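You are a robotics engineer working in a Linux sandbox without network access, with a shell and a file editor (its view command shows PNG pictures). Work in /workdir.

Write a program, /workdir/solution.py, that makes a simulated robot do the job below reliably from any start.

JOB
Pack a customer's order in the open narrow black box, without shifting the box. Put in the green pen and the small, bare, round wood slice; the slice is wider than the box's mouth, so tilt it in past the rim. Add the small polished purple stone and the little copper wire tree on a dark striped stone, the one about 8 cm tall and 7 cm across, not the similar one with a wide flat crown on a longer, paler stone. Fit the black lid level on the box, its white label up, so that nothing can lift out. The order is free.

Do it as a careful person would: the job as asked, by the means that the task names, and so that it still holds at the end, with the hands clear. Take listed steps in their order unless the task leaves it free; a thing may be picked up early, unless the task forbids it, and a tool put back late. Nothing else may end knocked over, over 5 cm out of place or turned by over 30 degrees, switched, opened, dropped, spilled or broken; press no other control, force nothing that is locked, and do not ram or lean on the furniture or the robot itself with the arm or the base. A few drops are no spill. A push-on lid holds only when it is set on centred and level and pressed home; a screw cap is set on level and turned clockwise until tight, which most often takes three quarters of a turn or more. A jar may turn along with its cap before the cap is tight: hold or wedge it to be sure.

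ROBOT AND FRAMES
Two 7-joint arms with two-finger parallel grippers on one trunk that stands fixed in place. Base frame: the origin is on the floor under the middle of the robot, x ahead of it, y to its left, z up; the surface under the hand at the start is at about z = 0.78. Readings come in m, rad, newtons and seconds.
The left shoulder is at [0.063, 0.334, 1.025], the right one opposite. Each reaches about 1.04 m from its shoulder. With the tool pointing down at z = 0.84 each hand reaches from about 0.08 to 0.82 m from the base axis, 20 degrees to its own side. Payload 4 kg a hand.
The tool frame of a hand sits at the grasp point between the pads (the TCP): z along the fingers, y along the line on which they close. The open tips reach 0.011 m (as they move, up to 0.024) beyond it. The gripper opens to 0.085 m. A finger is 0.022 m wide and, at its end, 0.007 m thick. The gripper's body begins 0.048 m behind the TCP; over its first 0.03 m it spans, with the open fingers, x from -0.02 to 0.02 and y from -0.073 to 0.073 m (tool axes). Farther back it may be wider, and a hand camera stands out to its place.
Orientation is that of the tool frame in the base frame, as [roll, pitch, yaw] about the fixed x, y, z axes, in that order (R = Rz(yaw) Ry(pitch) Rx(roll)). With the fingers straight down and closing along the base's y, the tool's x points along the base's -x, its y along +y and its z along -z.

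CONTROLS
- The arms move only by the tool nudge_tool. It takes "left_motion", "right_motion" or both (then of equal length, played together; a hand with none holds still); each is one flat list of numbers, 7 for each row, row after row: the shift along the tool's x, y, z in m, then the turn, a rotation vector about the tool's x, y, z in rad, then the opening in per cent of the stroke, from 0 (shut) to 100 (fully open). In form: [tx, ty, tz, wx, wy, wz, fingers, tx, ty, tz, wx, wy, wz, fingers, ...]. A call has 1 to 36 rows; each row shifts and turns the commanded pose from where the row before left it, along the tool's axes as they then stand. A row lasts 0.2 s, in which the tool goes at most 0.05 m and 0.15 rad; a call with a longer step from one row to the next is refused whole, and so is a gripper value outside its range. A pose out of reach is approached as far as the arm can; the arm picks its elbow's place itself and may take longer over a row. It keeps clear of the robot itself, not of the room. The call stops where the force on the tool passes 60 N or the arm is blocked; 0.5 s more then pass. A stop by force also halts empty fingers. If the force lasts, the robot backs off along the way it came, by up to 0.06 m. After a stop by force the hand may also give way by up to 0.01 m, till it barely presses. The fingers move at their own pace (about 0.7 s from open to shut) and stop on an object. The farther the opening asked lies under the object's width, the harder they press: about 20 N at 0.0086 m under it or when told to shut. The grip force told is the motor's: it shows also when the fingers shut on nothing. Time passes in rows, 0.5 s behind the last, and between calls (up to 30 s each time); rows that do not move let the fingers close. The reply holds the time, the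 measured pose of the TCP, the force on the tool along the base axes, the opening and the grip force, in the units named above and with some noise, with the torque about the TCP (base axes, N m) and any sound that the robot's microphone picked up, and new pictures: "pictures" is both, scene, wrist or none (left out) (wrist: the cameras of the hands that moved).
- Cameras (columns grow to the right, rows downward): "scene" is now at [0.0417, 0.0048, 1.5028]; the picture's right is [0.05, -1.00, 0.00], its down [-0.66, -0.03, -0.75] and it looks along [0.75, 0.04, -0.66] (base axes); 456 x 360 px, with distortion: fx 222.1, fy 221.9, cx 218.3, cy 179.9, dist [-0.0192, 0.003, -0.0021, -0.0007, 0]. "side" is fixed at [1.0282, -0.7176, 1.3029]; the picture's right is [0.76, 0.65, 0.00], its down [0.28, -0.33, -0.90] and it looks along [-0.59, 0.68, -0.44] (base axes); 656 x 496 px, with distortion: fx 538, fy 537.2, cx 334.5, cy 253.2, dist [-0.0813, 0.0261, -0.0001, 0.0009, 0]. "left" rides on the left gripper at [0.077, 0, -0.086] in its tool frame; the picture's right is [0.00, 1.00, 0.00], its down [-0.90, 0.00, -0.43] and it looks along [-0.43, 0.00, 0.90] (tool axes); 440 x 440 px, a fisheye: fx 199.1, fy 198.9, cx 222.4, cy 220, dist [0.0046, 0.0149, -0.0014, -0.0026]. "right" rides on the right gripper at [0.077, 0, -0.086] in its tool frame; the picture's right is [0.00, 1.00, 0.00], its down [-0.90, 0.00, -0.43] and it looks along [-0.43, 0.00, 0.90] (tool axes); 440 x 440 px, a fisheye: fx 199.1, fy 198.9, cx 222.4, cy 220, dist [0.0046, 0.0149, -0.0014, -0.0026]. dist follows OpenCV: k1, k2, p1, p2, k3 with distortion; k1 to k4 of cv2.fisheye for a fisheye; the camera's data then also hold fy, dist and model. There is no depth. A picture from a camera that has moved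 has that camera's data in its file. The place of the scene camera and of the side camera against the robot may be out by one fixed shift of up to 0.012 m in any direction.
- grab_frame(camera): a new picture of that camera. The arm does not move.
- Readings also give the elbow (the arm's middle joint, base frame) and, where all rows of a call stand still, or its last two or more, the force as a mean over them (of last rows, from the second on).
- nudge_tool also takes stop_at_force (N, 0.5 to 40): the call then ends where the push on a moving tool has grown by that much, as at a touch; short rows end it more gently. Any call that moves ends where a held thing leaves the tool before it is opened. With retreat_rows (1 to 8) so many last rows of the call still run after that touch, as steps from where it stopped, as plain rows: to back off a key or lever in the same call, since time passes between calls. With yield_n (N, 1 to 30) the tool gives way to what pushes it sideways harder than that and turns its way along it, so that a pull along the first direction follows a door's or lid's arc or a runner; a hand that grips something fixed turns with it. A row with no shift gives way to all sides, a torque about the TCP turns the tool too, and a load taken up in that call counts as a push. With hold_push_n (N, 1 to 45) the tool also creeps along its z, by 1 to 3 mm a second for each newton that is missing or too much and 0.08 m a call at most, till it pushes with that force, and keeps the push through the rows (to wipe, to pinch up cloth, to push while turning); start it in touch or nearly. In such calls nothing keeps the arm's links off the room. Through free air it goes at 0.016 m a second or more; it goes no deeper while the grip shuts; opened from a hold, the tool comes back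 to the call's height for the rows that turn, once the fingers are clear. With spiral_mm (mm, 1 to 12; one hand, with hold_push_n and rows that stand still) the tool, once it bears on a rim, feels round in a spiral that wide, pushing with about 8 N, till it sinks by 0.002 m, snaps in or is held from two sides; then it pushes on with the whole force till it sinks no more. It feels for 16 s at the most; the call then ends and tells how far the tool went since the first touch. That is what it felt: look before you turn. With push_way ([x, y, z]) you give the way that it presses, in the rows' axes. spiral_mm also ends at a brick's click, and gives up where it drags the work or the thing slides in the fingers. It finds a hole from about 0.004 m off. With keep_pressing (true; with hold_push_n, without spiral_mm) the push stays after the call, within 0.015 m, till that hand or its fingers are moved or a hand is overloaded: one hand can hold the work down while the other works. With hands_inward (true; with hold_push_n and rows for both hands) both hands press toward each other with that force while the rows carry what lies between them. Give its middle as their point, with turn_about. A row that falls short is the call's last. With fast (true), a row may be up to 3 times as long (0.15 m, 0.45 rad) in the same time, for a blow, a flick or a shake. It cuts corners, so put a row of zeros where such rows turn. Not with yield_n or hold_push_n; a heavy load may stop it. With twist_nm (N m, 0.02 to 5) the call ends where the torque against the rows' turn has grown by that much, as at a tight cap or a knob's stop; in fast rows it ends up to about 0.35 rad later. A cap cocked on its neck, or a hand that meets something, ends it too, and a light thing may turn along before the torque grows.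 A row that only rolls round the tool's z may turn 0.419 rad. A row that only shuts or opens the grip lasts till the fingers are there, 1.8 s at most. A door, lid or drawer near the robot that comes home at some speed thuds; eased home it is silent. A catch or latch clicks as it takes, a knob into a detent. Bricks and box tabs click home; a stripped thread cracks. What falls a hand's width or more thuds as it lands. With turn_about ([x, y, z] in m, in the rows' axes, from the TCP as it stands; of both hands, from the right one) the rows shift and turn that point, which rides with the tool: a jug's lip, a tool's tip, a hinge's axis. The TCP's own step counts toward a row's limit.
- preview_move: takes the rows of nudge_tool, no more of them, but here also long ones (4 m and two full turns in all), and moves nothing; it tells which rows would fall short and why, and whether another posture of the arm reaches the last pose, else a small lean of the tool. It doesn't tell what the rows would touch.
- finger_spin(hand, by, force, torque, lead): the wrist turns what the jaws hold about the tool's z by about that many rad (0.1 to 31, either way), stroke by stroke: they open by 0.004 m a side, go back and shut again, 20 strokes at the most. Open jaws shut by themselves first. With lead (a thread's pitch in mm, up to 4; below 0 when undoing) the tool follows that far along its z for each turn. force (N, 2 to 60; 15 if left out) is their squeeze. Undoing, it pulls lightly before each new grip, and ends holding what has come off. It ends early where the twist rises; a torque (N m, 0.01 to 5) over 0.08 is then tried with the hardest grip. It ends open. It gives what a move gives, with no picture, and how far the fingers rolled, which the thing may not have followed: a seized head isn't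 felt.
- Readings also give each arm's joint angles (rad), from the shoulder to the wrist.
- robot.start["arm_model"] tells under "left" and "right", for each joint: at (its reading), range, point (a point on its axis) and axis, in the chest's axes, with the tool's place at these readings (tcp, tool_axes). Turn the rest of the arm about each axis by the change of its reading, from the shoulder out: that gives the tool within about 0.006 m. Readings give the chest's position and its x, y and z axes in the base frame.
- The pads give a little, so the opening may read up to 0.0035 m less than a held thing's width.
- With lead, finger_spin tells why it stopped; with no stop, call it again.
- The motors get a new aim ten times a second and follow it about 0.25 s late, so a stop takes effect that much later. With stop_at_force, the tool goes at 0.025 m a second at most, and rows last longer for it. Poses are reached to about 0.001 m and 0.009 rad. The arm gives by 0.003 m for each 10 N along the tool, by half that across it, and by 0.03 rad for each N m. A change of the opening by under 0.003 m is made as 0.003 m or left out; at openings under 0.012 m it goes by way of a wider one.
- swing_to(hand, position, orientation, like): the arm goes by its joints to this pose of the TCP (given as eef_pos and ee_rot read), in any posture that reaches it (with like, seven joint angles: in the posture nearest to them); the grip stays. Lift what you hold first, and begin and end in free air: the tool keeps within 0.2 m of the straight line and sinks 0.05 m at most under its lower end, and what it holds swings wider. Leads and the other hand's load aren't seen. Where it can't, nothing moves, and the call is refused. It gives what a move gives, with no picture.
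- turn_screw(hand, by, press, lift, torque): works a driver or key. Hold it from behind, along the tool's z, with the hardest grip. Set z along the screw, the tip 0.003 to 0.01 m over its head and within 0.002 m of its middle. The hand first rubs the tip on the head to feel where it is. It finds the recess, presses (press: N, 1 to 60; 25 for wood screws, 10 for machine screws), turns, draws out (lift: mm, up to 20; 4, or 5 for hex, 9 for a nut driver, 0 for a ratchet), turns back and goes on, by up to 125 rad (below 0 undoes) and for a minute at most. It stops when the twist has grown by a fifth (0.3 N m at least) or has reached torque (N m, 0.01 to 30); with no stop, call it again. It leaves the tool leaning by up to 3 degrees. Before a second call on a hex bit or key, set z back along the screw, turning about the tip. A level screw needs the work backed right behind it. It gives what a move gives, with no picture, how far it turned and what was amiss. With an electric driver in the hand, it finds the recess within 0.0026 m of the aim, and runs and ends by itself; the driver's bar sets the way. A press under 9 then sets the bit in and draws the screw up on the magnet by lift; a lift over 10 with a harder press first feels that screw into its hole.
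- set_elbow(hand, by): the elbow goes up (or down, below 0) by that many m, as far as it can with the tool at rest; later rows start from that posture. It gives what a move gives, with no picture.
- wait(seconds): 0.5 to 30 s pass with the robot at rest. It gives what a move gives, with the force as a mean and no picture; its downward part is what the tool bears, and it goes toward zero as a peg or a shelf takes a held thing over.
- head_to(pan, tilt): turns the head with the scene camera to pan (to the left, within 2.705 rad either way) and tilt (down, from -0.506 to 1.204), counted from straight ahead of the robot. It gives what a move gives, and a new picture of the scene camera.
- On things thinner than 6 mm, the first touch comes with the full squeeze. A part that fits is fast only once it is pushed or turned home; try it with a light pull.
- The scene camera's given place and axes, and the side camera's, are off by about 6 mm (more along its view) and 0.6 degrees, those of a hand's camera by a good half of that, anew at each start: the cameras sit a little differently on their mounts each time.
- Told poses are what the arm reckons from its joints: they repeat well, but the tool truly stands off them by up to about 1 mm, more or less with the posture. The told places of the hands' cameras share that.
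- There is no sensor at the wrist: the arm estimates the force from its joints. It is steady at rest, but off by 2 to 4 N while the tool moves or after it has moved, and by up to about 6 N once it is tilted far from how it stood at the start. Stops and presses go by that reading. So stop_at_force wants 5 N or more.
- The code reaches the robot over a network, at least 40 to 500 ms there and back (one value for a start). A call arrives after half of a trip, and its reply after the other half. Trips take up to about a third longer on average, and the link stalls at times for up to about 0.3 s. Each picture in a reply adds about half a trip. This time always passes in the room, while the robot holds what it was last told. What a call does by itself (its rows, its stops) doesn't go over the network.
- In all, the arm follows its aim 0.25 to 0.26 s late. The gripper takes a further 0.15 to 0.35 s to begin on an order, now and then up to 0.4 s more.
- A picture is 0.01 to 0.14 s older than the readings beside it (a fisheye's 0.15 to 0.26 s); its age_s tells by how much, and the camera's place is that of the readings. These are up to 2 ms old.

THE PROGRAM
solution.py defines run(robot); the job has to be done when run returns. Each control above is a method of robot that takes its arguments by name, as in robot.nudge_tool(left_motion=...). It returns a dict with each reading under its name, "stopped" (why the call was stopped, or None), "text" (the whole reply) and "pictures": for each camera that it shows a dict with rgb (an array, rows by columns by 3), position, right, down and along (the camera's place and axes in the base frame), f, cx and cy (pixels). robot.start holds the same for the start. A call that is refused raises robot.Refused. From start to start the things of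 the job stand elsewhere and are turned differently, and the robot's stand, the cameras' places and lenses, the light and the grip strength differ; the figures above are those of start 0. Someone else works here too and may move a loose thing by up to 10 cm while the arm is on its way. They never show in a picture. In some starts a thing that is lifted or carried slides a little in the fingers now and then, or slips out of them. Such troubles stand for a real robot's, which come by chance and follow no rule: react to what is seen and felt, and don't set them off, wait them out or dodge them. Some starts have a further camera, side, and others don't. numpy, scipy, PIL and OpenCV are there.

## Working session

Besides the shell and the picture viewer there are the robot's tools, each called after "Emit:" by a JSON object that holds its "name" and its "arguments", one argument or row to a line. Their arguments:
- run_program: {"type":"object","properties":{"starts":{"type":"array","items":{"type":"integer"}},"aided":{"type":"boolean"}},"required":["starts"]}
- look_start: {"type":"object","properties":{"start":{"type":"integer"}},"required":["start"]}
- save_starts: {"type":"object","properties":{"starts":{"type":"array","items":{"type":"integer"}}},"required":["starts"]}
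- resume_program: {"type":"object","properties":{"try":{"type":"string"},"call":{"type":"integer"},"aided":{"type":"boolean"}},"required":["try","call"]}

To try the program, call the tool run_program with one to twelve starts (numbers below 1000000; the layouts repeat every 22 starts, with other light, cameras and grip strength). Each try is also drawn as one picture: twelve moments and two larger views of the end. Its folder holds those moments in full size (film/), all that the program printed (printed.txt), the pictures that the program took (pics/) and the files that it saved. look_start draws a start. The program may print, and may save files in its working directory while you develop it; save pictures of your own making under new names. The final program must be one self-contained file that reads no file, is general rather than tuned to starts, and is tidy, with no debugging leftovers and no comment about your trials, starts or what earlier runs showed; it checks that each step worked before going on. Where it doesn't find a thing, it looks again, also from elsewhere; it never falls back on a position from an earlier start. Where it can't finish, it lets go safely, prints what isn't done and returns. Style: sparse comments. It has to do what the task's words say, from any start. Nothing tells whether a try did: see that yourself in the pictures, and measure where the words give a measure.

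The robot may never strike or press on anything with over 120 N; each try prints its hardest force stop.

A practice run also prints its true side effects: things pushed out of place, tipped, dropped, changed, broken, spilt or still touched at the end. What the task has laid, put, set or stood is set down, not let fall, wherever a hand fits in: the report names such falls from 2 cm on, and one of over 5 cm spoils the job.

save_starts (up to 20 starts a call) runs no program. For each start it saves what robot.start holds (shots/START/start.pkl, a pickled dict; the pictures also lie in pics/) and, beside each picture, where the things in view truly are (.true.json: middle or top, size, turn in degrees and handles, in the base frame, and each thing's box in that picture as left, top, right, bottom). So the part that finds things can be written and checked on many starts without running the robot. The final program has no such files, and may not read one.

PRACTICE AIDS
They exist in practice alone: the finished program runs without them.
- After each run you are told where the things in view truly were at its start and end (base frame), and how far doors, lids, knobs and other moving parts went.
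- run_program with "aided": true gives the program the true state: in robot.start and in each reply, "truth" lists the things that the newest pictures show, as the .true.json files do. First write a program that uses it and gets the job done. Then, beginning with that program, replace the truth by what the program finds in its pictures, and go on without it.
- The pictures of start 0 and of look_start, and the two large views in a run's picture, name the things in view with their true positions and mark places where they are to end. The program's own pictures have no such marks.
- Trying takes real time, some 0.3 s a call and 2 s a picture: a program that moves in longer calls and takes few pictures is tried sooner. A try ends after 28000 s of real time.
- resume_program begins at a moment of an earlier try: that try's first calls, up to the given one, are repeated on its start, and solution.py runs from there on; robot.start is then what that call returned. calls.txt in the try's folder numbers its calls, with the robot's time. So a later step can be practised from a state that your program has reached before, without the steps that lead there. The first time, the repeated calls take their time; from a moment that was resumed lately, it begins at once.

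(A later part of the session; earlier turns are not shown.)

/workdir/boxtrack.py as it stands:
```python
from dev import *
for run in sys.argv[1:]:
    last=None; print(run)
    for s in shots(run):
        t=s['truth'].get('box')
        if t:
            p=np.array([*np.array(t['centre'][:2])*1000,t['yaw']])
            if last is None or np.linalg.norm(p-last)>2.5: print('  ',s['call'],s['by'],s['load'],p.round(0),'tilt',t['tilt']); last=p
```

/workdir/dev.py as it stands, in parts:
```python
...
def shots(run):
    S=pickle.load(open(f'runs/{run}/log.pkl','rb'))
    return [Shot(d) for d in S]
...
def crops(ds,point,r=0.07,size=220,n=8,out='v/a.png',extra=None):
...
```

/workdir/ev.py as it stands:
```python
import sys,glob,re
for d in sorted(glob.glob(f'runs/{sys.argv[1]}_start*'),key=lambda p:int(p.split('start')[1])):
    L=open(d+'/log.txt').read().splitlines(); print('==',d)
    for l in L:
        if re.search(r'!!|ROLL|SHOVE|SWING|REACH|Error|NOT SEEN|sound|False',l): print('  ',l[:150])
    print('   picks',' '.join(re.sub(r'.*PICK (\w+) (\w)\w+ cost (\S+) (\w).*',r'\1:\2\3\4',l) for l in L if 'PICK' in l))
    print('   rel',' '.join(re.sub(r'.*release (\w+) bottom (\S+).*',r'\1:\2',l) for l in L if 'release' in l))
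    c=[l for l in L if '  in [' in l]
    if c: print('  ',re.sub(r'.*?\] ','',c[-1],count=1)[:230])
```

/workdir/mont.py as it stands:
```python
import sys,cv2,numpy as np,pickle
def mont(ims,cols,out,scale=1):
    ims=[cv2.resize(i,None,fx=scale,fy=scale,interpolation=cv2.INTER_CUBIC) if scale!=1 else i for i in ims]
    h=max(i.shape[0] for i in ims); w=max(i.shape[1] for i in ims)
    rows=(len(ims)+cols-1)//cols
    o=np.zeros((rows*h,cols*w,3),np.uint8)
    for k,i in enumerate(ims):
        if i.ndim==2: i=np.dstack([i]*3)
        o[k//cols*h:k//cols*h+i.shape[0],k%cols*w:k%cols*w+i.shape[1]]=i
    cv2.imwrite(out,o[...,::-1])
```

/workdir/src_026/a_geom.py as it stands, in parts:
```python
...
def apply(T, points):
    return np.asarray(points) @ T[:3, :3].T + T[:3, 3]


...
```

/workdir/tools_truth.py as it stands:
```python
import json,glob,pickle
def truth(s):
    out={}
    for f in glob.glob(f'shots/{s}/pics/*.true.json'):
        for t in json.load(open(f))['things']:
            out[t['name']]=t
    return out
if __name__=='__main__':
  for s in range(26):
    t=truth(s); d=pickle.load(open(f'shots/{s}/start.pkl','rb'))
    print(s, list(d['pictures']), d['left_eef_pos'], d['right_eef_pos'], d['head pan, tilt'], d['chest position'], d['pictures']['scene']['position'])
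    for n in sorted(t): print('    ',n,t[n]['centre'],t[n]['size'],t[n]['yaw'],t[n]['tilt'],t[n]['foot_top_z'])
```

Emit:
{"name": "run_program", "arguments": {
  "starts": [18,19,20,21,22,23,24,25,26,27,28,29],
  "aided": true
}}

```text
start 18: the program ran to its end; ended at 378 s after 168 calls; force stops 0; side effects: none; picture: runs/027_start18/film.png
truly, at the start (base frame, m): pen middle [0.469, -0.121, 0.785], turned -55.0 degrees; black packing box middle [0.494, 0.118, 0.828], turned -147.0 degrees; small wood slice middle [0.525, -0.25, 0.787], turned 157.0 degrees; little copper tree middle [0.581, -0.098, 0.82], turned -176.0 degrees; tumbled amethyst middle [0.445, -0.397, 0.787], turned 151.0 degrees; black packing box lid middle [0.435, 0.319, 0.794], turned 44.0 degrees; flat copper tree middle [0.708, 0.139, 0.821], turned -90.0 degrees; trailing bead plant middle [0.703, 0.253, 0.837], turned -90.0 degrees; small bead plant middle [0.692, -0.036, 0.815], turned -90.0 degrees; lime bead wisteria middle [0.812, 0.106, 0.85], turned -90.0 degrees; bronze bead tree middle [0.798, 0.013, 0.82], turned -90.0 degrees; black chip tree middle [0.776, -0.087, 0.838], turned -90.0 degrees; garnet chip tree middle [0.712, -0.141, 0.821], turned -90.0 degrees; mixed chip tree middle [0.81, 0.233, 0.843], turned -90.0 degrees
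truly, at the end (base frame, m): pen middle [0.486, 0.109, 0.79], turned -70.0 degrees; black packing box middle [0.496, 0.119, 0.828], turned -146.0 degrees; small wood slice middle [0.479, 0.141, 0.81], turned -168.0 degrees; little copper tree middle [0.525, 0.089, 0.826], turned 92.0 degrees; tumbled amethyst middle [0.451, 0.171, 0.794], turned -123.0 degrees; black packing box lid middle [0.496, 0.118, 0.866], turned 34.0 degrees; tree pendant in its resin mould middle [0.705, 0.605, 0.786], turned -90.0 degrees

start 19: the program ran to its end; ended at 295 s after 128 calls; force stops 0; side effects: none; picture: runs/027_start19/film.png
truly, at the start (base frame, m): pen middle [0.562, -0.242, 0.785], turned -178.0 degrees; black packing box middle [0.556, 0.089, 0.828], turned 69.0 degrees; small wood slice middle [0.542, -0.147, 0.787], turned -98.0 degrees; little copper tree middle [0.614, -0.048, 0.82], turned -129.0 degrees; tumbled amethyst middle [0.566, -0.301, 0.787], turned -66.0 degrees; black packing box lid middle [0.482, 0.297, 0.794], turned 91.0 degrees; garnet chip tree middle [0.762, -0.141, 0.821], turned -90.0 degrees
truly, at the end (base frame, m): pen middle [0.555, 0.082, 0.789], turned 177.0 degrees; black packing box middle [0.556, 0.09, 0.828], turned 69.0 degrees; small wood slice middle [0.529, 0.099, 0.81], turned -42.0 degrees; little copper tree middle [0.592, 0.068, 0.832], turned 138.0 degrees; tumbled amethyst middle [0.513, 0.101, 0.791], turned 40.0 degrees; black packing box lid middle [0.555, 0.089, 0.866], turned 69.0 degrees

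start 20: the program ran to its end; ended at 479 s after 187 calls; force stops 0; side effects: none; picture: runs/027_start20/film.png
truly, at the start (base frame, m): pen middle [0.429, -0.041, 0.785], turned 57.0 degrees; black packing box middle [0.617, 0.11, 0.828], turned -11.0 degrees; small wood slice middle [0.552, -0.319, 0.787], turned 164.0 degrees; little copper tree middle [0.761, 0.096, 0.82], turned -90.0 degrees; tumbled amethyst middle [0.397, -0.351, 0.787], turned 127.0 degrees; black packing box lid middle [0.636, 0.492, 0.794], turned 86.0 degrees; garnet chip tree middle [0.762, -0.091, 0.821], turned -90.0 degrees; flat copper tree middle [0.758, 0.189, 0.821], turned -90.0 degrees; trailing bead plant middle [0.753, 0.303, 0.837], turned -90.0 degrees; bead lavender pot middle [0.757, -0.227, 0.833], turned -90.0 degrees; amber chip tree middle [0.794, -0.169, 0.862], turned -90.0 degrees
truly, at the end (base frame, m): pen middle [0.617, 0.118, 0.788], turned -126.0 degrees; black packing box middle [0.617, 0.109, 0.828], turned -12.0 degrees; small wood slice middle [0.624, 0.138, 0.81], turned 55.0 degrees; little copper tree middle [0.615, 0.066, 0.826], turned 46.0 degrees; tumbled amethyst middle [0.632, 0.172, 0.791], turned -24.0 degrees; black packing box lid middle [0.618, 0.108, 0.866], turned -12.0 degrees; tree pendant in its resin mould middle [0.755, 0.655, 0.786], turned -90.0 degrees

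start 21: the program ran to its end; ended at 305 s after 126 calls; force stops 0; side effects: none; picture: runs/027_start21/film.png
truly, at the start (base frame, m): pen middle [0.45, -0.247, 0.785], turned 18.0 degrees; black packing box middle [0.4, 0.026, 0.828], turned 109.0 degrees; small wood slice middle [0.434, -0.384, 0.787], turned 179.0 degrees; little copper tree middle [0.598, 0.038, 0.82], turned -97.0 degrees; tumbled amethyst middle [0.517, -0.126, 0.787], turned 40.0 degrees; black packing box lid middle [0.501, 0.438, 0.794], turned 49.0 degrees
truly, at the end (base frame, m): pen middle [0.396, 0.044, 0.79], turned 28.0 degrees; black packing box middle [0.399, 0.027, 0.828], turned 109.0 degrees; small wood slice middle [0.365, 0.015, 0.81], turned 115.0 degrees; little copper tree middle [0.434, 0.035, 0.827], turned -180.0 degrees; tumbled amethyst middle [0.337, 0.026, 0.795], turned -115.0 degrees; black packing box lid middle [0.4, 0.026, 0.866], turned -71.0 degrees; tree pendant in its resin mould middle [0.705, 0.605, 0.786], turned -90.0 degrees
truly, parts that move: bead scale tare button slides from 0 (shut) to 2 (open) mm: -0 at the start, -0 to -0 on the way, -0 at the end

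start 22: the program ran to its end; ended at 368 s after 162 calls; force stops 0; side effects: none; picture: runs/027_start22/film.png
truly, at the start (base frame, m): pen middle [0.515, -0.192, 0.785], turned 157.0 degrees; black packing box middle [0.562, -0.025, 0.828], turned -9.0 degrees; small wood slice middle [0.666, -0.368, 0.787], turned -21.0 degrees; little copper tree middle [0.761, -0.004, 0.82], turned -90.0 degrees; tumbled amethyst middle [0.537, -0.356, 0.787], turned 48.0 degrees; black packing box lid middle [0.537, 0.321, 0.794], turned -24.0 degrees; trailing bead plant middle [0.753, 0.203, 0.837], turned -90.0 degrees
truly, at the end (base frame, m): pen middle [0.55, -0.024, 0.788], turned 68.0 degrees; black packing box middle [0.562, -0.027, 0.828], turned -9.0 degrees; small wood slice middle [0.561, 0.004, 0.815], turned -108.0 degrees; little copper tree middle [0.563, -0.07, 0.826], turned 48.0 degrees; tumbled amethyst middle [0.592, 0.034, 0.794], turned -99.0 degrees; black packing box lid middle [0.563, -0.026, 0.866], turned -9.0 degrees

start 23: the program ran to its end; ended at 347 s after 157 calls; force stops 0; side effects: none; picture: runs/027_start23/film.png
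truly, at the start (base frame, m): pen middle [0.502, -0.057, 0.785], turned 137.0 degrees; black packing box middle [0.492, 0.283, 0.828], turned -17.0 degrees; small wood slice middle [0.63, -0.13, 0.787], turned 175.0 degrees; little copper tree middle [0.665, 0.058, 0.82], turned 1.0 degrees; tumbled amethyst middle [0.45, -0.321, 0.787], turned -99.0 degrees; black packing box lid middle [0.5, 0.111, 0.794], turned -78.0 degrees
truly, at the end (base frame, m): pen middle [0.476, 0.281, 0.788], turned -108.0 degrees; black packing box middle [0.493, 0.283, 0.828], turned -18.0 degrees; small wood slice middle [0.5, 0.308, 0.811], turned 132.0 degrees; little copper tree middle [0.485, 0.248, 0.832], turned 64.0 degrees; tumbled amethyst middle [0.515, 0.332, 0.791], turned -34.0 degrees; black packing box lid middle [0.494, 0.283, 0.866], turned -18.0 degrees

start 24: the program ran to its end; ended at 379 s after 171 calls; force stops 0; side effects: none; picture: runs/027_start24/film.png
truly, at the start (base frame, m): pen middle [0.434, -0.027, 0.785], turned 31.0 degrees; black packing box middle [0.55, 0.05, 0.828], turned 0.0 degrees; small wood slice middle [0.639, -0.023, 0.787], turned -75.0 degrees; little copper tree middle [0.666, 0.094, 0.82], turned -141.0 degrees; tumbled amethyst middle [0.454, -0.404, 0.787], turned -37.0 degrees; black packing box lid middle [0.458, 0.254, 0.794], turned 9.0 degrees
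truly, at the end (base frame, m): pen middle [0.541, 0.046, 0.79], turned 72.0 degrees; black packing box middle [0.547, 0.036, 0.828], turned 0.0 degrees; small wood slice middle [0.548, 0.011, 0.81], turned -140.0 degrees; little copper tree middle [0.541, 0.076, 0.832], turned -116.0 degrees; tumbled amethyst middle [0.561, -0.028, 0.791], turned -2.0 degrees; black packing box lid middle [0.547, 0.036, 0.866], turned 0.0 degrees

start 25: the program ran to its end; ended at 343 s after 150 calls; force stops 0; side effects: none; picture: runs/027_start25/film.png
truly, at the start (base frame, m): pen middle [0.515, -0.043, 0.785], turned -60.0 degrees; black packing box middle [0.576, 0.098, 0.828], turned -100.0 degrees; small wood slice middle [0.51, -0.216, 0.787], turned -12.0 degrees; little copper tree middle [0.811, 0.096, 0.82], turned -90.0 degrees; tumbled amethyst middle [0.602, -0.047, 0.787], turned 119.0 degrees; black packing box lid middle [0.575, 0.358, 0.794], turned 32.0 degrees
truly, at the end (base frame, m): pen middle [0.58, 0.098, 0.789], turned 172.0 degrees; black packing box middle [0.577, 0.1, 0.828], turned -99.0 degrees; small wood slice middle [0.549, 0.103, 0.811], turned -158.0 degrees; little copper tree middle [0.614, 0.098, 0.833], turned 154.0 degrees; tumbled amethyst middle [0.515, 0.122, 0.791], turned -115.0 degrees; black packing box lid middle [0.578, 0.099, 0.866], turned 81.0 degrees

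start 26: the program ran to its end; ended at 268 s after 123 calls; force stops 0; side effects: none; picture: runs/027_start26/film.png
truly, at the start (base frame, m): pen middle [0.537, -0.123, 0.785], turned -94.0 degrees; black packing box middle [0.428, 0.058, 0.828], turned -7.0 degrees; small wood slice middle [0.632, -0.1, 0.787], turned -70.0 degrees; little copper tree middle [0.554, 0.038, 0.82], turned -102.0 degrees; tumbled amethyst middle [0.533, -0.262, 0.787], turned 50.0 degrees; black packing box lid middle [0.58, 0.227, 0.794], turned 136.0 degrees
truly, at the end (base frame, m): pen middle [0.428, 0.065, 0.788], turned -116.0 degrees; black packing box middle [0.427, 0.056, 0.828], turned -7.0 degrees; small wood slice middle [0.419, 0.028, 0.814], turned -112.0 degrees; little copper tree middle [0.428, 0.095, 0.832], turned -117.0 degrees; tumbled amethyst middle [0.415, -0.001, 0.791], turned -1.0 degrees; black packing box lid middle [0.427, 0.056, 0.866], turned 173.0 degrees; tree pendant in its resin mould middle [0.755, 0.655, 0.786], turned -90.0 degrees

start 27: the program ran to its end; ended at 340 s after 143 calls; force stops 0; side effects: none; picture: runs/027_start27/film.png
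truly, at the start (base frame, m): pen middle [0.606, -0.251, 0.785], turned 108.0 degrees; black packing box middle [0.633, 0.026, 0.828], turned -147.0 degrees; small wood slice middle [0.474, 0.018, 0.787], turned 138.0 degrees; little copper tree middle [0.811, 0.096, 0.82], turned -90.0 degrees; tumbled amethyst middle [0.668, -0.203, 0.787], turned 72.0 degrees; black packing box lid middle [0.585, 0.255, 0.794], turned 80.0 degrees
truly, at the end (base frame, m): pen middle [0.63, 0.021, 0.788], turned 103.0 degrees; black packing box middle [0.632, 0.026, 0.828], turned -147.0 degrees; small wood slice middle [0.65, -0.001, 0.809], turned 108.0 degrees; little copper tree middle [0.604, 0.06, 0.83], turned -82.0 degrees; tumbled amethyst middle [0.66, -0.023, 0.791], turned 36.0 degrees; black packing box lid middle [0.631, 0.026, 0.866], turned 33.0 degrees

start 28: the program ran to its end; ended at 545 s after 265 calls; force stops 0; side effects: none; picture: runs/027_start28/film.png
truly, at the start (base frame, m): pen middle [0.519, -0.165, 0.785], turned 155.0 degrees; black packing box middle [0.588, -0.049, 0.828], turned -92.0 degrees; small wood slice middle [0.633, -0.39, 0.787], turned -161.0 degrees; little copper tree middle [0.639, -0.141, 0.82], turned 97.0 degrees; tumbled amethyst middle [0.497, -0.363, 0.787], turned 163.0 degrees; black packing box lid middle [0.652, 0.421, 0.794], turned -3.0 degrees; flat copper tree middle [0.758, 0.089, 0.821], turned -90.0 degrees; trailing bead plant middle [0.753, 0.203, 0.837], turned -90.0 degrees
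truly, at the end (base frame, m): pen middle [0.594, -0.043, 0.789], turned 161.0 degrees; black packing box middle [0.59, -0.052, 0.828], turned -92.0 degrees; small wood slice middle [0.619, -0.052, 0.811], turned 148.0 degrees; little copper tree middle [0.545, -0.056, 0.826], turned -36.0 degrees; tumbled amethyst middle [0.64, -0.046, 0.795], turned 99.0 degrees; black packing box lid middle [0.59, -0.052, 0.866], turned 88.0 degrees

start 29: the program ran to its end; ended at 445 s after 206 calls; force stops 0; side effects: none; picture: runs/027_start29/film.png
truly, at the start (base frame, m): pen middle [0.499, 0.093, 0.785], turned -36.0 degrees; black packing box middle [0.625, -0.027, 0.828], turned 6.0 degrees; small wood slice middle [0.424, -0.241, 0.787], turned 102.0 degrees; little copper tree middle [0.761, 0.046, 0.82], turned -90.0 degrees; tumbled amethyst middle [0.547, -0.026, 0.787], turned 81.0 degrees; black packing box lid middle [0.597, 0.283, 0.794], turned -153.0 degrees
truly, at the end (base frame, m): pen middle [0.624, -0.032, 0.789], turned 86.0 degrees; black packing box middle [0.626, -0.027, 0.828], turned 7.0 degrees; small wood slice middle [0.623, -0.006, 0.809], turned -98.0 degrees; little copper tree middle [0.634, -0.066, 0.832], turned 79.0 degrees; tumbled amethyst middle [0.646, -0.004, 0.794], turned -92.0 degrees; black packing box lid middle [0.626, -0.027, 0.866], turned -173.0 degrees
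```

```bash
cd /workdir && python3 ev.py 027 | grep -v '^   rel\|^   pen \|^   picks' ; python3 boxtrack.py 027_start24; grep -n 'lid\|stop' runs/027_start24/log.txt | tail -20
```

```text
== runs/027_start18
    74 !! slice: stopped in row 7 (left hand): the held thing left the tool; the commanded pose is now the measured one
   168 !! The order is packed and the lid is on.
== runs/027_start19
   128 !! The order is packed and the lid is on.
== runs/027_start20
    58 !! stone: stopped in row 8 (left hand): the held thing left the tool; the commanded pose is now the measured one
   187 !! The order is packed and the lid is on.
== runs/027_start21
   126 !! The order is packed and the lid is on.
== runs/027_start22
   115 !! tree: the tree has moved
   162 !! The order is packed and the lid is on.
== runs/027_start23
   157 !! The order is packed and the lid is on.
== runs/027_start24
    34 !! pen: the pen has moved
   104   ROLL -5 -1
   104   ROLL -5 -1
   109   ROLL -18 -1
   109   ROLL -18 -1
   171 !! The order is packed and the lid is on.
== runs/027_start25
    88 !! tree: the tree has moved
    92 SHOVE tree None inf None
   150 !! The order is packed and the lid is on.
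== runs/027_start26
   123 !! The order is packed and the lid is on.
== runs/027_start27
   143 !! The order is packed and the lid is on.
== runs/027_start28
    56 !! stone: stopped in row 15 (right hand): the held thing left the tool; the commanded pose is now the measured one
    97 !! stone: stopped in row 7 (right hand): the held thing left the tool; the commanded pose is now the measured one
   137 !! stone: stopped in row 8 (right hand): the held thing left the tool; the commanded pose is now the measured one
   265 !! The order is packed and the lid is on.
== runs/027_start29
    39 !! pen: stopped in row 6 (right hand): the held thing left the tool; the commanded pose is now the measured one
    75 !! pen: the pen has moved
   206 !! The order is packed and the lid is on.
027_start24
   2 survey None [550.  50.   0.] tilt 0
   109 look_into_box None [549.  43.   0.] tilt 0
   114 look_into_box None [548.  36.   1.] tilt 0
1: 30 survey [ 0.38   0.714 -0.43 ] {'box': [0.55, 0.05], 'lid': [0.456, 0.253], 'pen': [0.434, -0.027], 'stone': [0.456, -0.403], 'slice': [0.638, -0.023], 'tree': [0.665, 0.094]}
11: 48   inhand pen True q 0.85 gap 0.0120 slid [0, 1, 0] 1° TRUE slide [0, 0, -1] tilt 26/26
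22: 65   inhand stone True q 0.55 gap 0.0221 slid [0, 0, 0] 0° TRUE slide [-1, 0, -1] tilt 20/20
37: 97   inhand slice True q 0.73 gap 0.0680 slid [3, 0, -4] 0° TRUE slide [1, 1, 1] tilt 61/61
64:139   inhand tree True q 0.91 gap 0.0651 slid [1, 0, 0] 3° TRUE slide [2, 0, 0] tilt 9/9
71:146 PICK lid left cost 0.1 direct end -1 [0.456 0.253] lean 0 w 75
72:148   see lid True true off [-0.0, -2.3, 0.0] -0.1° tilt 0/0
73:150   see lid True true off [-0.5, -2.2, 0.0] -0.2° tilt 0/0
75:157   inhand lid True q 0.95 gap 0.0743 slid [0, 0, 0] 0° TRUE slide [1, -1, 1] tilt 0/0
76:159   inhand lid True q 0.94 gap 0.0748 slid [0, 0, -2] 1° TRUE slide [1, -1, 0] tilt 0/0
77:159   release lid bottom 72.7 gap 0.0748
79:170   on q 0.93 ['lid', 'pen', 'slice', 'stone', 'tree'] pen [10, 4] t81 z[0.782, 0.798] | box [0, -2] t0 z[0.78, 0.877] | slice [-25, -3] t38 z[0.776, 0.843] | tree [40, 3] t9 z[0.788, 0.876] | stone [-64, -15] t0 z[0.784, 0.798] | lid [0, -2] t0 z[0.852, 0.88]
80:171 !! The order is packed and the lid is on.
```

```bash
cd /workdir && sed -n 28,62p runs/027_start24/log.txt | cut -c1-260; sed -n 98,116p runs/027_start24/trace.txt | cut -c1-260; cat dev.py | head -50
```

```text
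 70 PICK slice right cost 1.9 via end -1 [ 0.638 -0.023] lean 0 w 68
 72   see slice True true off [-0.3, -0.3, 0.0] -75.0° tilt 0/0
 74   see slice True true off [-0.8, -0.2, 0.0] -75.0° tilt 0/0
 77   grasp True 0.068 16.7
 81   release slice bottom -0.1 gap 0.068
 84 PICK slice left cost 0.0 direct end -1 [ 0.59 -0.12] lean 55 w 68
 87   see slice True true off [2.4, -0.5, 0.0] -75.0° tilt 0/0
 89   see slice True true off [2.9, -0.2, 0.0] -75.0° tilt 0/0
 92   grasp True 0.068 21.2
 97   inhand slice True q 0.73 gap 0.0680 slid [3, 0, -4] 0° TRUE slide [1, 1, 1] tilt 61/61
 97   see box True true off [0.1, -1.0, -0.5] -0.2° tilt 0/0
 98   release slice bottom 19.9 gap 0.068
102   see box True true off [0.4, -3.3, -0.5] 0.0° tilt 0/0
102   in_box slice True -6 [-6.6, -3.3, 29.0]
102   in ['pen', 'slice', 'stone'] pen [9, 4] t72 z[0.783, 0.797] | box [0, -3] t0 z[0.78, 0.877] | slice [-7, -3] t38 z[0.776, 0.843] | stone [-49, -15] t0 z[0.784, 0.798]
104   see box True true off [0.4, -3.6, -0.5] 0.0° tilt 0/0
104   in_box slice True -5 [-6.6, -3.6, 29.0]
104   ROLL -5 -1
104   ROLL -5 -1
109   see box True true off [0.2, -2.7, -0.5] -0.1° tilt 0/0
109   in_box slice True -18 [-19.8, -2.7, 29.0]
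109   ROLL -18 -1
109   ROLL -18 -1
114   see box True true off [-0.3, -3.1, -0.5] 0.4° tilt 0/0
114   in_box slice True -24 [-25.3, -2.8, 30.0]
114 PICK tree left cost 0.5 via end -1 [0.665 0.094] lean 7 w 45
116   see tree True true off [-1.7, 0.8, 0.5] -2.0° tilt 0/0
118   see tree True true off [-1.4, 0.2, 0.5] -3.3° tilt 0/0
121   grasp True 0.0451 17.4
124   release tree bottom -0.1 gap 0.0451
129   see box True true off [-0.5, -2.4, -0.5] 0.6° tilt 0/0
129   in_box slice True -24 [-25.5, -2.2, 30.0]
129 PICK tree left cost 0.0 direct end -1 [0.62 0.2 ] lean 0 w 65
131   see tree True true off [-0.8, 2.0, 0.5] -0.1° tilt 0/0
133   see tree True true off [-0.8, 1.7, 0.5] -0.5° tilt 0/0
 98 nudge t221.8 l rows 29 f64.0 pos [0.5534, 0.0266, 0.8433] gap 0.0680 grip 21.8 F [0.0, 0.2, -0.2] q [0.16, 0.83, -0.37, 1.4, -0.1, 0.87, -0.33] stopped in row 26 (left hand): the force on the tool changed by as much as was asked; the commanded pose now lie
 99 nudge t223.2 l rows 2 f74.0 pos [0.5533, 0.0265, 0.8433] gap 0.0739 grip 0.0 F [-0.2, 0.1, -0.7] q [0.16, 0.83, -0.37, 1.4, -0.1, 0.87, -0.33]
100 nudge t228.8 l rows 25 f74.0 pos [0.5531, 0.01, 0.933] gap 0.0739 grip 0.0 F [-0.3, -1.1, -0.3] q [0.2, 0.74, -0.37, 1.26, -0.12, 1.1, -0.4]
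101 nudge t230.8 l rows 7 f85.2 pos [0.4841, 0.0504, 0.9369] gap 0.0853 grip 0.1 F [-0.2, -0.8, -0.7] q [0.45, 0.57, -0.21, 1.45, 0.12, 1.13, -0.69]
102 grab_ t0.0
103 nudge t232.4 l rows 4 f85.2 pos [0.4817, 0.0509, 0.937] gap 0.0853 grip 0.1 F [0.0, 0.7, -0.2] q [0.45, 0.57, -0.21, 1.46, 0.12, 1.13, -0.68]
104 grab_ t0.0
105 nudge t234.4 l rows 6 f0.0 pos [0.5465, 0.092, 0.9305] gap 0.0000 grip 20.4 F [0.4, 0.1, 0.2] q [0.55, 0.77, -0.09, 1.13, 0.3, 1.43, -0.69]
106 nudge t241.4 l rows 32 f0.0 pos [0.547, 0.0675, 0.8357] gap 0.0000 grip 20.9 F [0.8, 0.5, 0.8] q [0.38, 0.79, -0.2, 1.4, 0.18, 0.97, -0.62]
107 nudge t246.0 l rows 20 f0.0 pos [0.5456, 0.0742, 0.9134] gap 0.0000 grip 20.6 F [-0.8, -0.5, -0.8] q [0.35, 0.69, -0.24, 1.32, 0.17, 1.15, -0.61]
108 nudge t247.9 l rows 6 f85.2 pos [0.4814, 0.0509, 0.9367] gap 0.0848 grip 0.1 F [-0.2, 0.5, 0.9] q [0.42, 0.57, -0.26, 1.46, 0.15, 1.13, -0.7]
109 grab_ t0.0
110 nudge t249.9 l rows 6 f0.0 pos [0.5466, 0.0743, 0.9315] gap 0.0000 grip 21.0 F [-0.4, -0.8, 0.1] q [0.48, 0.74, -0.17, 1.17, 0.27, 1.35, -0.69]
111 nudge t256.3 l rows 29 f0.0 pos [0.5456, 0.0581, 0.8338] gap 0.0000 grip 21.0 F [0.2, -1.3, 0.4] q [0.38, 0.8, -0.23, 1.39, 0.2, 0.97, -0.66]
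112 nudge t260.9 l rows 20 f0.0 pos [0.5466, 0.0662, 0.9138] gap 0.0000 grip 21.0 F [0.0, 0.1, -0.6] q [0.35, 0.71, -0.27, 1.28, 0.19, 1.18, -0.64]
113 nudge t262.7 l rows 6 f85.2 pos [0.4811, 0.0436, 0.937] gap 0.0853 grip 0.1 F [-0.4, -0.7, -0.1] q [0.42, 0.58, -0.28, 1.44, 0.17, 1.13, -0.74]
114 grab_ t0.0
115 nudge t266.3 l rows 12 f85.2 pos [0.6661, 0.1039, 0.9301] gap 0.0853 grip 0.2 F [-0.5, -0.2, -0.9] q [0.31, 0.82, -0.05, 1.0, -0.01, 1.21, -1.22]
116 grab_ t0.0
import pickle,glob,time,os,sys
from mont import mont
for f in ['a_geom','b1_view','b2_find','b3_tree','b4_locate','c_plan']:
    if os.path.exists(f'src/{f}.py'): exec(compile(open(f'src/{f}.py').read(),f'src/{f}.py','exec'))
from tools_truth import truth
NAMES={'black packing box':'box','black packing box lid':'lid','pen':'pen','tumbled amethyst':'stone','small wood slice':'slice','little copper tree':'tree'}
SURVEYS={int(p.split('start')[1][:-8]):p for p in glob.glob('runs/01[34]_start*/log.pkl')}
def true_poses(s):
    return {NAMES[n]:on_table(*t['centre'][:2],np.radians(t['yaw']+(90 if 'box' in n else 0))) for n,t in truth(s%22).items() if n in NAMES}
def survey(s,cal=True):
    S=pickle.load(open(SURVEYS[s],'rb')); m={h:np.zeros(6) for h in SHOULDER}
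    if cal and os.path.exists(f'cal/{s}.npy'):
        c=np.load(f'cal/{s}.npy'); m['left'][:]=c[0]; m['right'][:]=c[1]
    return [View(d,d['tool'],d['gap'],m[d['cam']]) for d in S],m
def err(T,U,period=2*np.pi):
    d=(inverse(U)@T); a=(heading(d)+period/2)%period-period/2
    return np.round([d[0,3]*1000,d[1,3]*1000,np.degrees(a)],1)
def shots(run):
    S=pickle.load(open(f'runs/{run}/log.pkl','rb'))
    return [Shot(d) for d in S]
class Shot(dict):
    def __missing__(d,k):
        if k!='view': raise KeyError(k)
        return View(d,d['tool'],d['gap'],d['mount'])
def show(ds,n=4,out='v/a.png',scale=1,draw=True):
    ims=[]
    for d in ds:
        im=cv2.resize(d['rgb'],None,fx=scale,fy=scale,interpolation=cv2.INTER_CUBIC); v=d['view']
        if draw and d['load'] in LOOKS:
            for p in v.project(apply(v.tool@d['held'],LOOKS[d['load']].corners)): cv2.circle(im,tuple(((p+.5)*scale).astype(int)),1,(255,0,255),-1)
        cv2.putText(im,'%d %s'%(d['call'],d['by']),(4,14),0,0.45,(255,255,0),1); ims.append(im)
    mont(ims,n,out)
def crops(ds,point,r=0.07,size=220,n=8,out='v/a.png',extra=None):
    ims=[]
    for d in ds:
        v=d['view']; p=point(d) if callable(point) else np.array(point); c=v.project(p); s=r*v.focal[0]/np.linalg.norm(p-v.pose[:3,3]); k=size/2/s
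        im=cv2.warpAffine(d['rgb'],np.array([[k,0,size/2-k*c[0]],[0,k,size/2-k*c[1]]]),(size,size),flags=cv2.INTER_CUBIC)
        for q,col in (extra(d) if extra else []):
            for x in v.project(q): cv2.circle(im,tuple(((x-c)*k+size/2).astype(int)),1,col,-1)
        cv2.putText(im,'%d'%d['call'],(4,14),0,0.45,(255,255,0),1); ims.append(im)
    mont(ims,n,out); return ims
```

```bash
cd /workdir && cat > t38.py <<'E'
from dev import *
S=[d for d in shots('027_start24') if 100<=d['call']<=130 and d['by']=='look_into_box']
crops(S,lambda d:apply(d['things']['box'],(0,0,0.07)),r=0.1,size=380,n=4)
E
python3 t38.py; grep -h "in_box slice\|ROLL" runs/02[2367]_start*/log.txt | awk '{print $2,$3,$4,$5,$6,$7,$8}' | uniq | head -90 | paste - - -
```

```text
in_box slice True -30 [-30.6, -2.1, 29.0]	in_box slice True -30 [-30.4, -2.2, 29.0]	in_box slice True -30 [-32.7, -1.6, 29.0]
in_box slice True 31 [29.3, 4.1, 35.0]	in_box slice True 31 [29.4, 3.8, 35.0]	in_box slice True 32 [33.6, 0.6, 29.0]
in_box slice True 33 [33.4, 0.7, 29.0]	in_box slice True 32 [34.3, 1.4, 29.0]	in_box slice True 33 [33.7, 2.1, 29.0]
in_box slice True 30 [30.0, 0.0, 30.0]	in_box slice True 31 [30.0, 0.1, 30.0]	in_box slice True 31 [29.7, 0.2, 30.0]
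in_box slice True 26 [32.0, -0.8, 30.0]	in_box slice True 25 [32.2, -0.5, 30.0]	in_box slice True 27 [32.8, -0.4, 30.0]
in_box slice True 26 [30.4, -0.4, 30.0]	in_box slice True 26 [30.5, -0.7, 30.0]	in_box slice True 25 [30.7, -0.7, 30.0]
in_box slice True 26 [30.7, -0.5, 30.0]	in_box slice True 26 [30.6, -0.8, 30.0]	in_box slice True 26 [30.5, -0.9, 30.0]
in_box slice True -31 [-30.6, 5.2, 35.0]	in_box slice True -30 [-30.6, 3.4, 35.0]	in_box slice True 29 [32.0, -1.1, 28.0]
in_box slice True 29 [31.8, -1.3, 28.0]	in_box slice True 29 [31.3, -0.9, 28.0]	in_box slice True 30 [31.7, -1.0, 28.0]
in_box slice True 30 [31.5, -2.4, 30.0]	in_box slice True 30 [31.8, -2.7, 30.0]	in_box slice True 31 [31.3, -2.5, 30.0]
in_box slice True 31 [31.7, -2.5, 30.0]	in_box slice True 31 [31.8, -2.6, 30.0]	in_box slice True 31 [31.2, -2.8, 30.0]
in_box slice True 31 [31.5, -2.7, 30.0]	in_box slice True 18 [16.4, -7.5, 35.0]	in_box slice True 17 [15.6, -7.8, 35.0]
ROLL 17 1    	in_box slice True 31 [26.8, -8.0, 35.0]	in_box slice True 32 [29.6, -7.7, 35.0]
in_box slice True 30 [32.4, 4.1, 34.0]	in_box slice True 31 [32.5, 3.8, 34.0]	in_box slice True 29 [32.6, 3.5, 34.0]
in_box slice True 29 [27.1, 4.8, 35.0]	in_box slice True 31 [27.4, 4.7, 35.0]	in_box slice True 29 [28.3, -5.0, 36.0]
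in_box slice True 29 [27.5, -4.8, 36.0]	in_box slice True 28 [29.4, -5.7, 36.0]	in_box slice True 29 [29.1, -5.7, 36.0]
in_box slice True 29 [29.3, -5.7, 36.0]	in_box slice True 29 [29.4, -5.8, 36.0]	in_box slice True 36 [35.8, -5.6, 33.0]
in_box slice True 36 [34.7, -4.2, 33.0]	in_box slice True 36 [35.2, -4.8, 33.0]	in_box slice True 26 [30.9, 0.9, 31.0]
in_box slice True 27 [30.9, 1.0, 31.0]	in_box slice True 27 [31.0, 1.2, 31.0]	in_box slice True 28 [30.6, 1.3, 31.0]
in_box slice True 28 [29.5, 1.3, 31.0]	in_box slice True 28 [29.6, 1.4, 31.0]	in_box slice True 28 [29.2, 1.1, 31.0]
in_box slice True 20 [17.9, -7.7, 35.0]	in_box slice True 21 [17.9, -7.7, 35.0]	in_box slice True 18 [17.4, -7.1, 35.0]
ROLL 18 1    	in_box slice True 30 [26.0, -6.9, 35.0]	in_box slice True 27 [30.7, -1.1, 30.0]
in_box slice True 28 [31.1, -1.2, 30.0]	in_box slice True 27 [30.4, -1.2, 30.0]	in_box slice True 32 [29.1, 4.1, 34.0]
in_box slice True 31 [29.1, 4.1, 34.0]	in_box slice True 30 [28.8, 4.2, 34.0]	in_box slice True 31 [28.5, 4.3, 34.0]
in_box slice True 34 [32.9, -5.4, 35.0]	in_box slice True 33 [31.2, -5.7, 35.0]	in_box slice True 35 [33.1, -6.7, 35.0]
in_box slice True 35 [34.7, -3.5, 33.0]	in_box slice True 35 [34.7, -3.2, 33.0]	in_box slice True 35 [34.7, -3.4, 33.0]
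in_box slice True 36 [35.0, -3.7, 33.0]	in_box slice True 35 [34.7, -3.3, 33.0]	in_box slice True 35 [34.9, -3.6, 33.0]
in_box slice True 31 [30.6, 0.7, 30.0]	in_box slice True 31 [30.4, 0.9, 30.0]	in_box slice True -29 [-31.4, -1.8, 29.0]
in_box slice True -28 [-31.3, -1.9, 29.0]	in_box slice True -31 [-30.1, -2.2, 31.0]	in_box slice True -31 [-30.0, -2.0, 31.0]
in_box slice True 28 [29.3, -0.8, 30.0]	in_box slice True 30 [29.2, -1.3, 30.0]	in_box slice True 28 [28.9, -1.4, 30.0]
```

View /workdir/v/a.png

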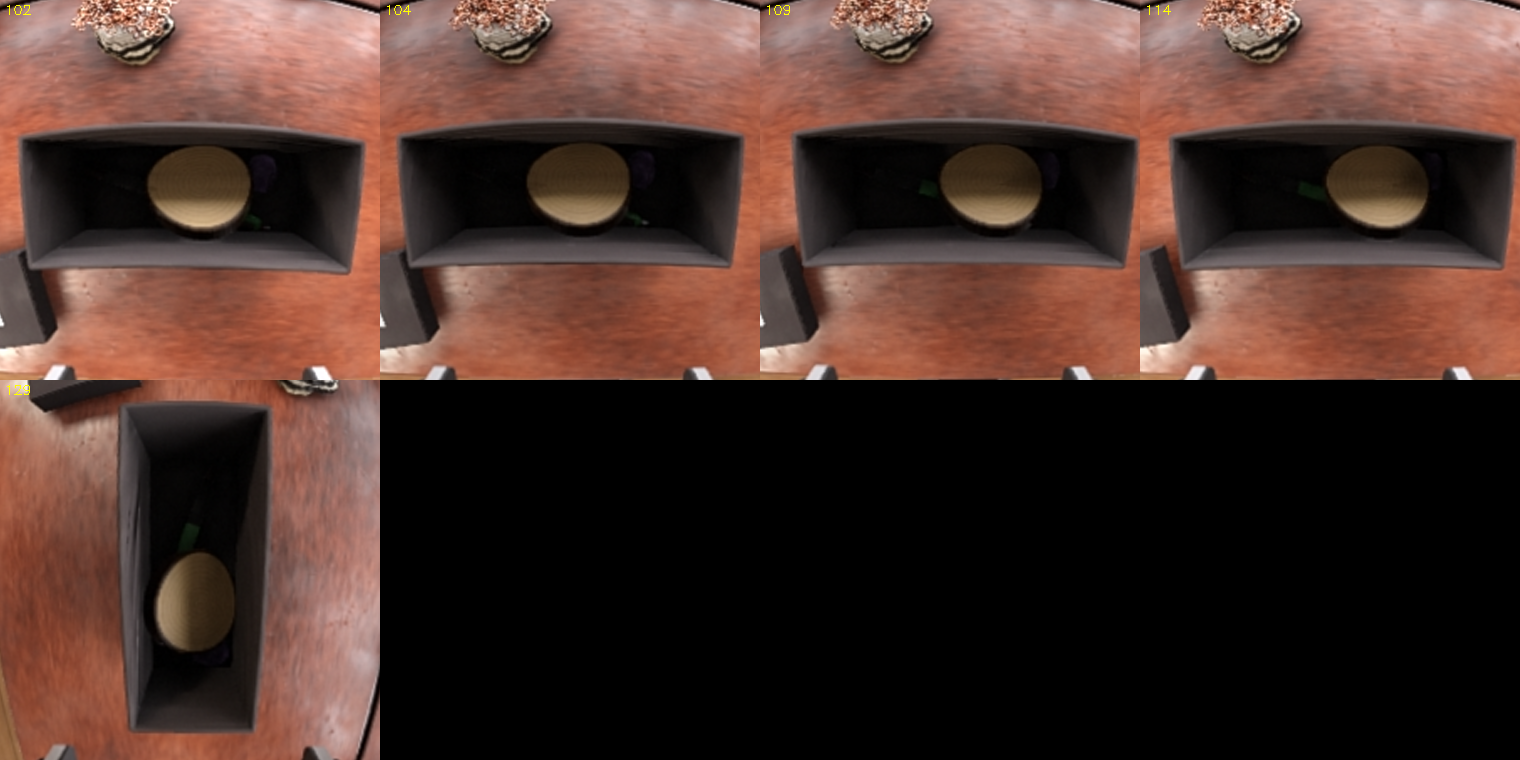

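```bash
cd /workdir && grep -h -A7 "PICK stone" runs/027_start28/log.txt runs/027_start20/log.txt | cut -c1-170; for c in 53 54 55 56 95 96 97 135 136 137; do grep "^ *$c " runs/027_start28/trace.txt | cut -c1-120; done; echo; grep -h -A5 "PICK stone" runs/02[67]_start*/log.txt | grep grasp | awk '{print $4,$5}' | paste - - - - - -
```

```text
 45 PICK stone right cost 0.0 direct end 1 [ 0.498 -0.362] lean 0 w 22
 48   see stone True true off [-0.8, -0.7, 0.0] -5.6° tilt 0/0
 50   see stone True true off [-1.0, -0.8, 0.0] -2.5° tilt 0/0
 52   table -0.1
 54   grasp True 0.0217 20.7
 56    stop: stopped in row 15 (right hand): the held thing left the tool; the commanded pose is now the measured one
 56 !! stone: stopped in row 15 (right hand): the held thing left the tool; the commanded pose is now the measured one
 56   release stone bottom 62.6 gap 0.0177
--
 87 PICK stone right cost 0.3 direct end 1 [ 0.563 -0.231] lean 0 w 22
 89   see stone True true off [-1.1, -0.4, 0.0] -12.7° tilt 0/0
 91   see stone True true off [-1.6, -0.3, 0.0] -9.3° tilt 0/0
 93   table 0.2
 95   grasp True 0.0217 19.9
 97    stop: stopped in row 7 (right hand): the held thing left the tool; the commanded pose is now the measured one
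 97 !! stone: stopped in row 7 (right hand): the held thing left the tool; the commanded pose is now the measured one
 97   release stone bottom 86.4 gap 0.0184
--
128 PICK stone right cost 3.1 direct end 1 [ 0.591 -0.155] lean 15 w 22
130   see stone True true off [-1.6, -0.5, 0.0] -5.7° tilt 0/0
132   see stone True true off [-1.4, -0.5, 0.0] -8.8° tilt 0/0
134   table 0.3
136   grasp True 0.0207 19.7
137    stop: stopped in row 8 (right hand): the held thing left the tool; the commanded pose is now the measured one
137 !! stone: stopped in row 8 (right hand): the held thing left the tool; the commanded pose is now the measured one
137   release stone bottom 91.7 gap 0.0272
--
168 PICK stone left cost 0.3 direct end 1 [ 0.46  -0.185] lean 0 w 22
170   see stone True true off [1.6, 0.6, 0.0] -0.1° tilt 180/0
172   see stone True true off [1.3, 0.9, 0.0] -2.7° tilt 180/0
174   table -0.4
176   grasp True 0.022 20.3
179   inhand stone True q 0.73 gap 0.0220 slid [0, 0, 0] 0° TRUE slide [0, 0, -1] tilt 159/20
179   see box True true off [0.2, 1.7, -0.5] -0.3° tilt 0/0
180   release stone bottom 13.9 gap 0.022
--
 48 PICK stone left cost 0.8 direct end -1 [ 0.397 -0.352] lean 30 w 22
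 50   see stone True true off [-0.9, 0.3, 0.0] -6.1° tilt 0/0
 52   see stone True true off [-0.9, 0.2, 0.0] -1.3° tilt 0/0
 54   table 0.0
 56   grasp True 0.02 15.0
 58    stop: stopped in row 8 (left hand): the held thing left the tool; the commanded pose is now the measured one
 58 !! stone: stopped in row 8 (left hand): the held thing left the tool; the commanded pose is now the measured one
 58   release stone bottom 25.3 gap 0.0173
--
 89 PICK stone right cost 0.9 direct end 1 [ 0.473 -0.295] lean 0 w 22
 91   see stone True true off [1.1, 0.2, 0.0] -1.5° tilt 180/0
 93   see stone True true off [0.5, -0.0, 0.0] -2.5° tilt 180/0
 95   table -0.8
 97   grasp True 0.022 18.6
102   inhand stone True q 0.62 gap 0.0215 slid [0, 0, 0] 0° TRUE slide [0, 0, -1] tilt 166/20
102   see box True true off [0.8, 2.1, -0.5] 0.4° tilt 0/0
103   release stone bottom 13.2 gap 0.0213
 53 nudge t116.8 r rows 3 f45.0 pos [0.4985, -0.362, 0.8056] gap 0.0452 grip 0.1 F [0.6, -1.2, 0.1] q [-0.04, 0.63, 0.05
 54 nudge t118.2 r rows 2 f18.0 pos [0.4985, -0.362, 0.8056] gap 0.0217 grip 20.7 F [0.6, -1.3, 0.0] q [-0.04, 0.63, 0.0
 55 nudge t119.7 r rows 4 f18.0 pos [0.4986, -0.3623, 0.8239] gap 0.0217 grip 20.6 F [0.5, -0.6, 0.0] q [-0.04, 0.59, 0.
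 56 nudge t123.4 r rows 28 f18.0 pos [0.5667, -0.1928, 0.8712] gap 0.0177 grip 0.1 F [-0.4, -1.5, 0.1] q [0.2, 0.59, -0.
 95 nudge t190.6 r rows 2 f18.0 pos [0.5629, -0.2312, 0.8056] gap 0.0217 grip 19.9 F [-0.1, -0.7, -0.1] q [0.13, 0.75, -
 96 nudge t192.0 r rows 4 f18.0 pos [0.5622, -0.2321, 0.8239] gap 0.0217 grip 19.9 F [0.6, -0.6, -0.4] q [0.12, 0.72, -0
 97 nudge t194.2 r rows 20 f18.0 pos [0.5671, -0.1681, 0.894] gap 0.0184 grip 0.0 F [0.5, -1.3, -0.3] q [0.22, 0.6, -0.1
135 nudge t258.8 r rows 3 f45.0 pos [0.5809, -0.1609, 0.8078] gap 0.0452 grip 0.1 F [0.9, -1.6, 0.2] q [0.2, 0.7, -0.08,
136 nudge t260.4 r rows 2 f18.0 pos [0.5808, -0.1609, 0.8081] gap 0.0207 grip 19.7 F [0.6, -1.7, 0.6] q [0.2, 0.7, -0.08
137 nudge t262.2 r rows 8 f18.0 pos [0.5809, -0.1614, 0.8995] gap 0.0272 grip 0.3 F [0.8, -0.9, 0.3] q [0.21, 0.55, -0.0

0.0219 6.3	0.0215 16.6	0.0216 16.0	0.0216 20.0	0.0216 16.8	0.0216 17.4
0.0216 21.2	0.0216 17.7	0.0218 16.1	0.022 18.5	0.0216 20.1	0.022 17.7
0.02 15.0	0.022 18.6	0.0221 19.7	0.0216 18.8	0.0216 19.5	0.0221 17.7
0.0216 17.3	0.0216 17.7	0.022 17.9	0.0217 20.7	0.0217 19.9	0.0207 19.7
0.022 20.3	0.0269 20.2				
```

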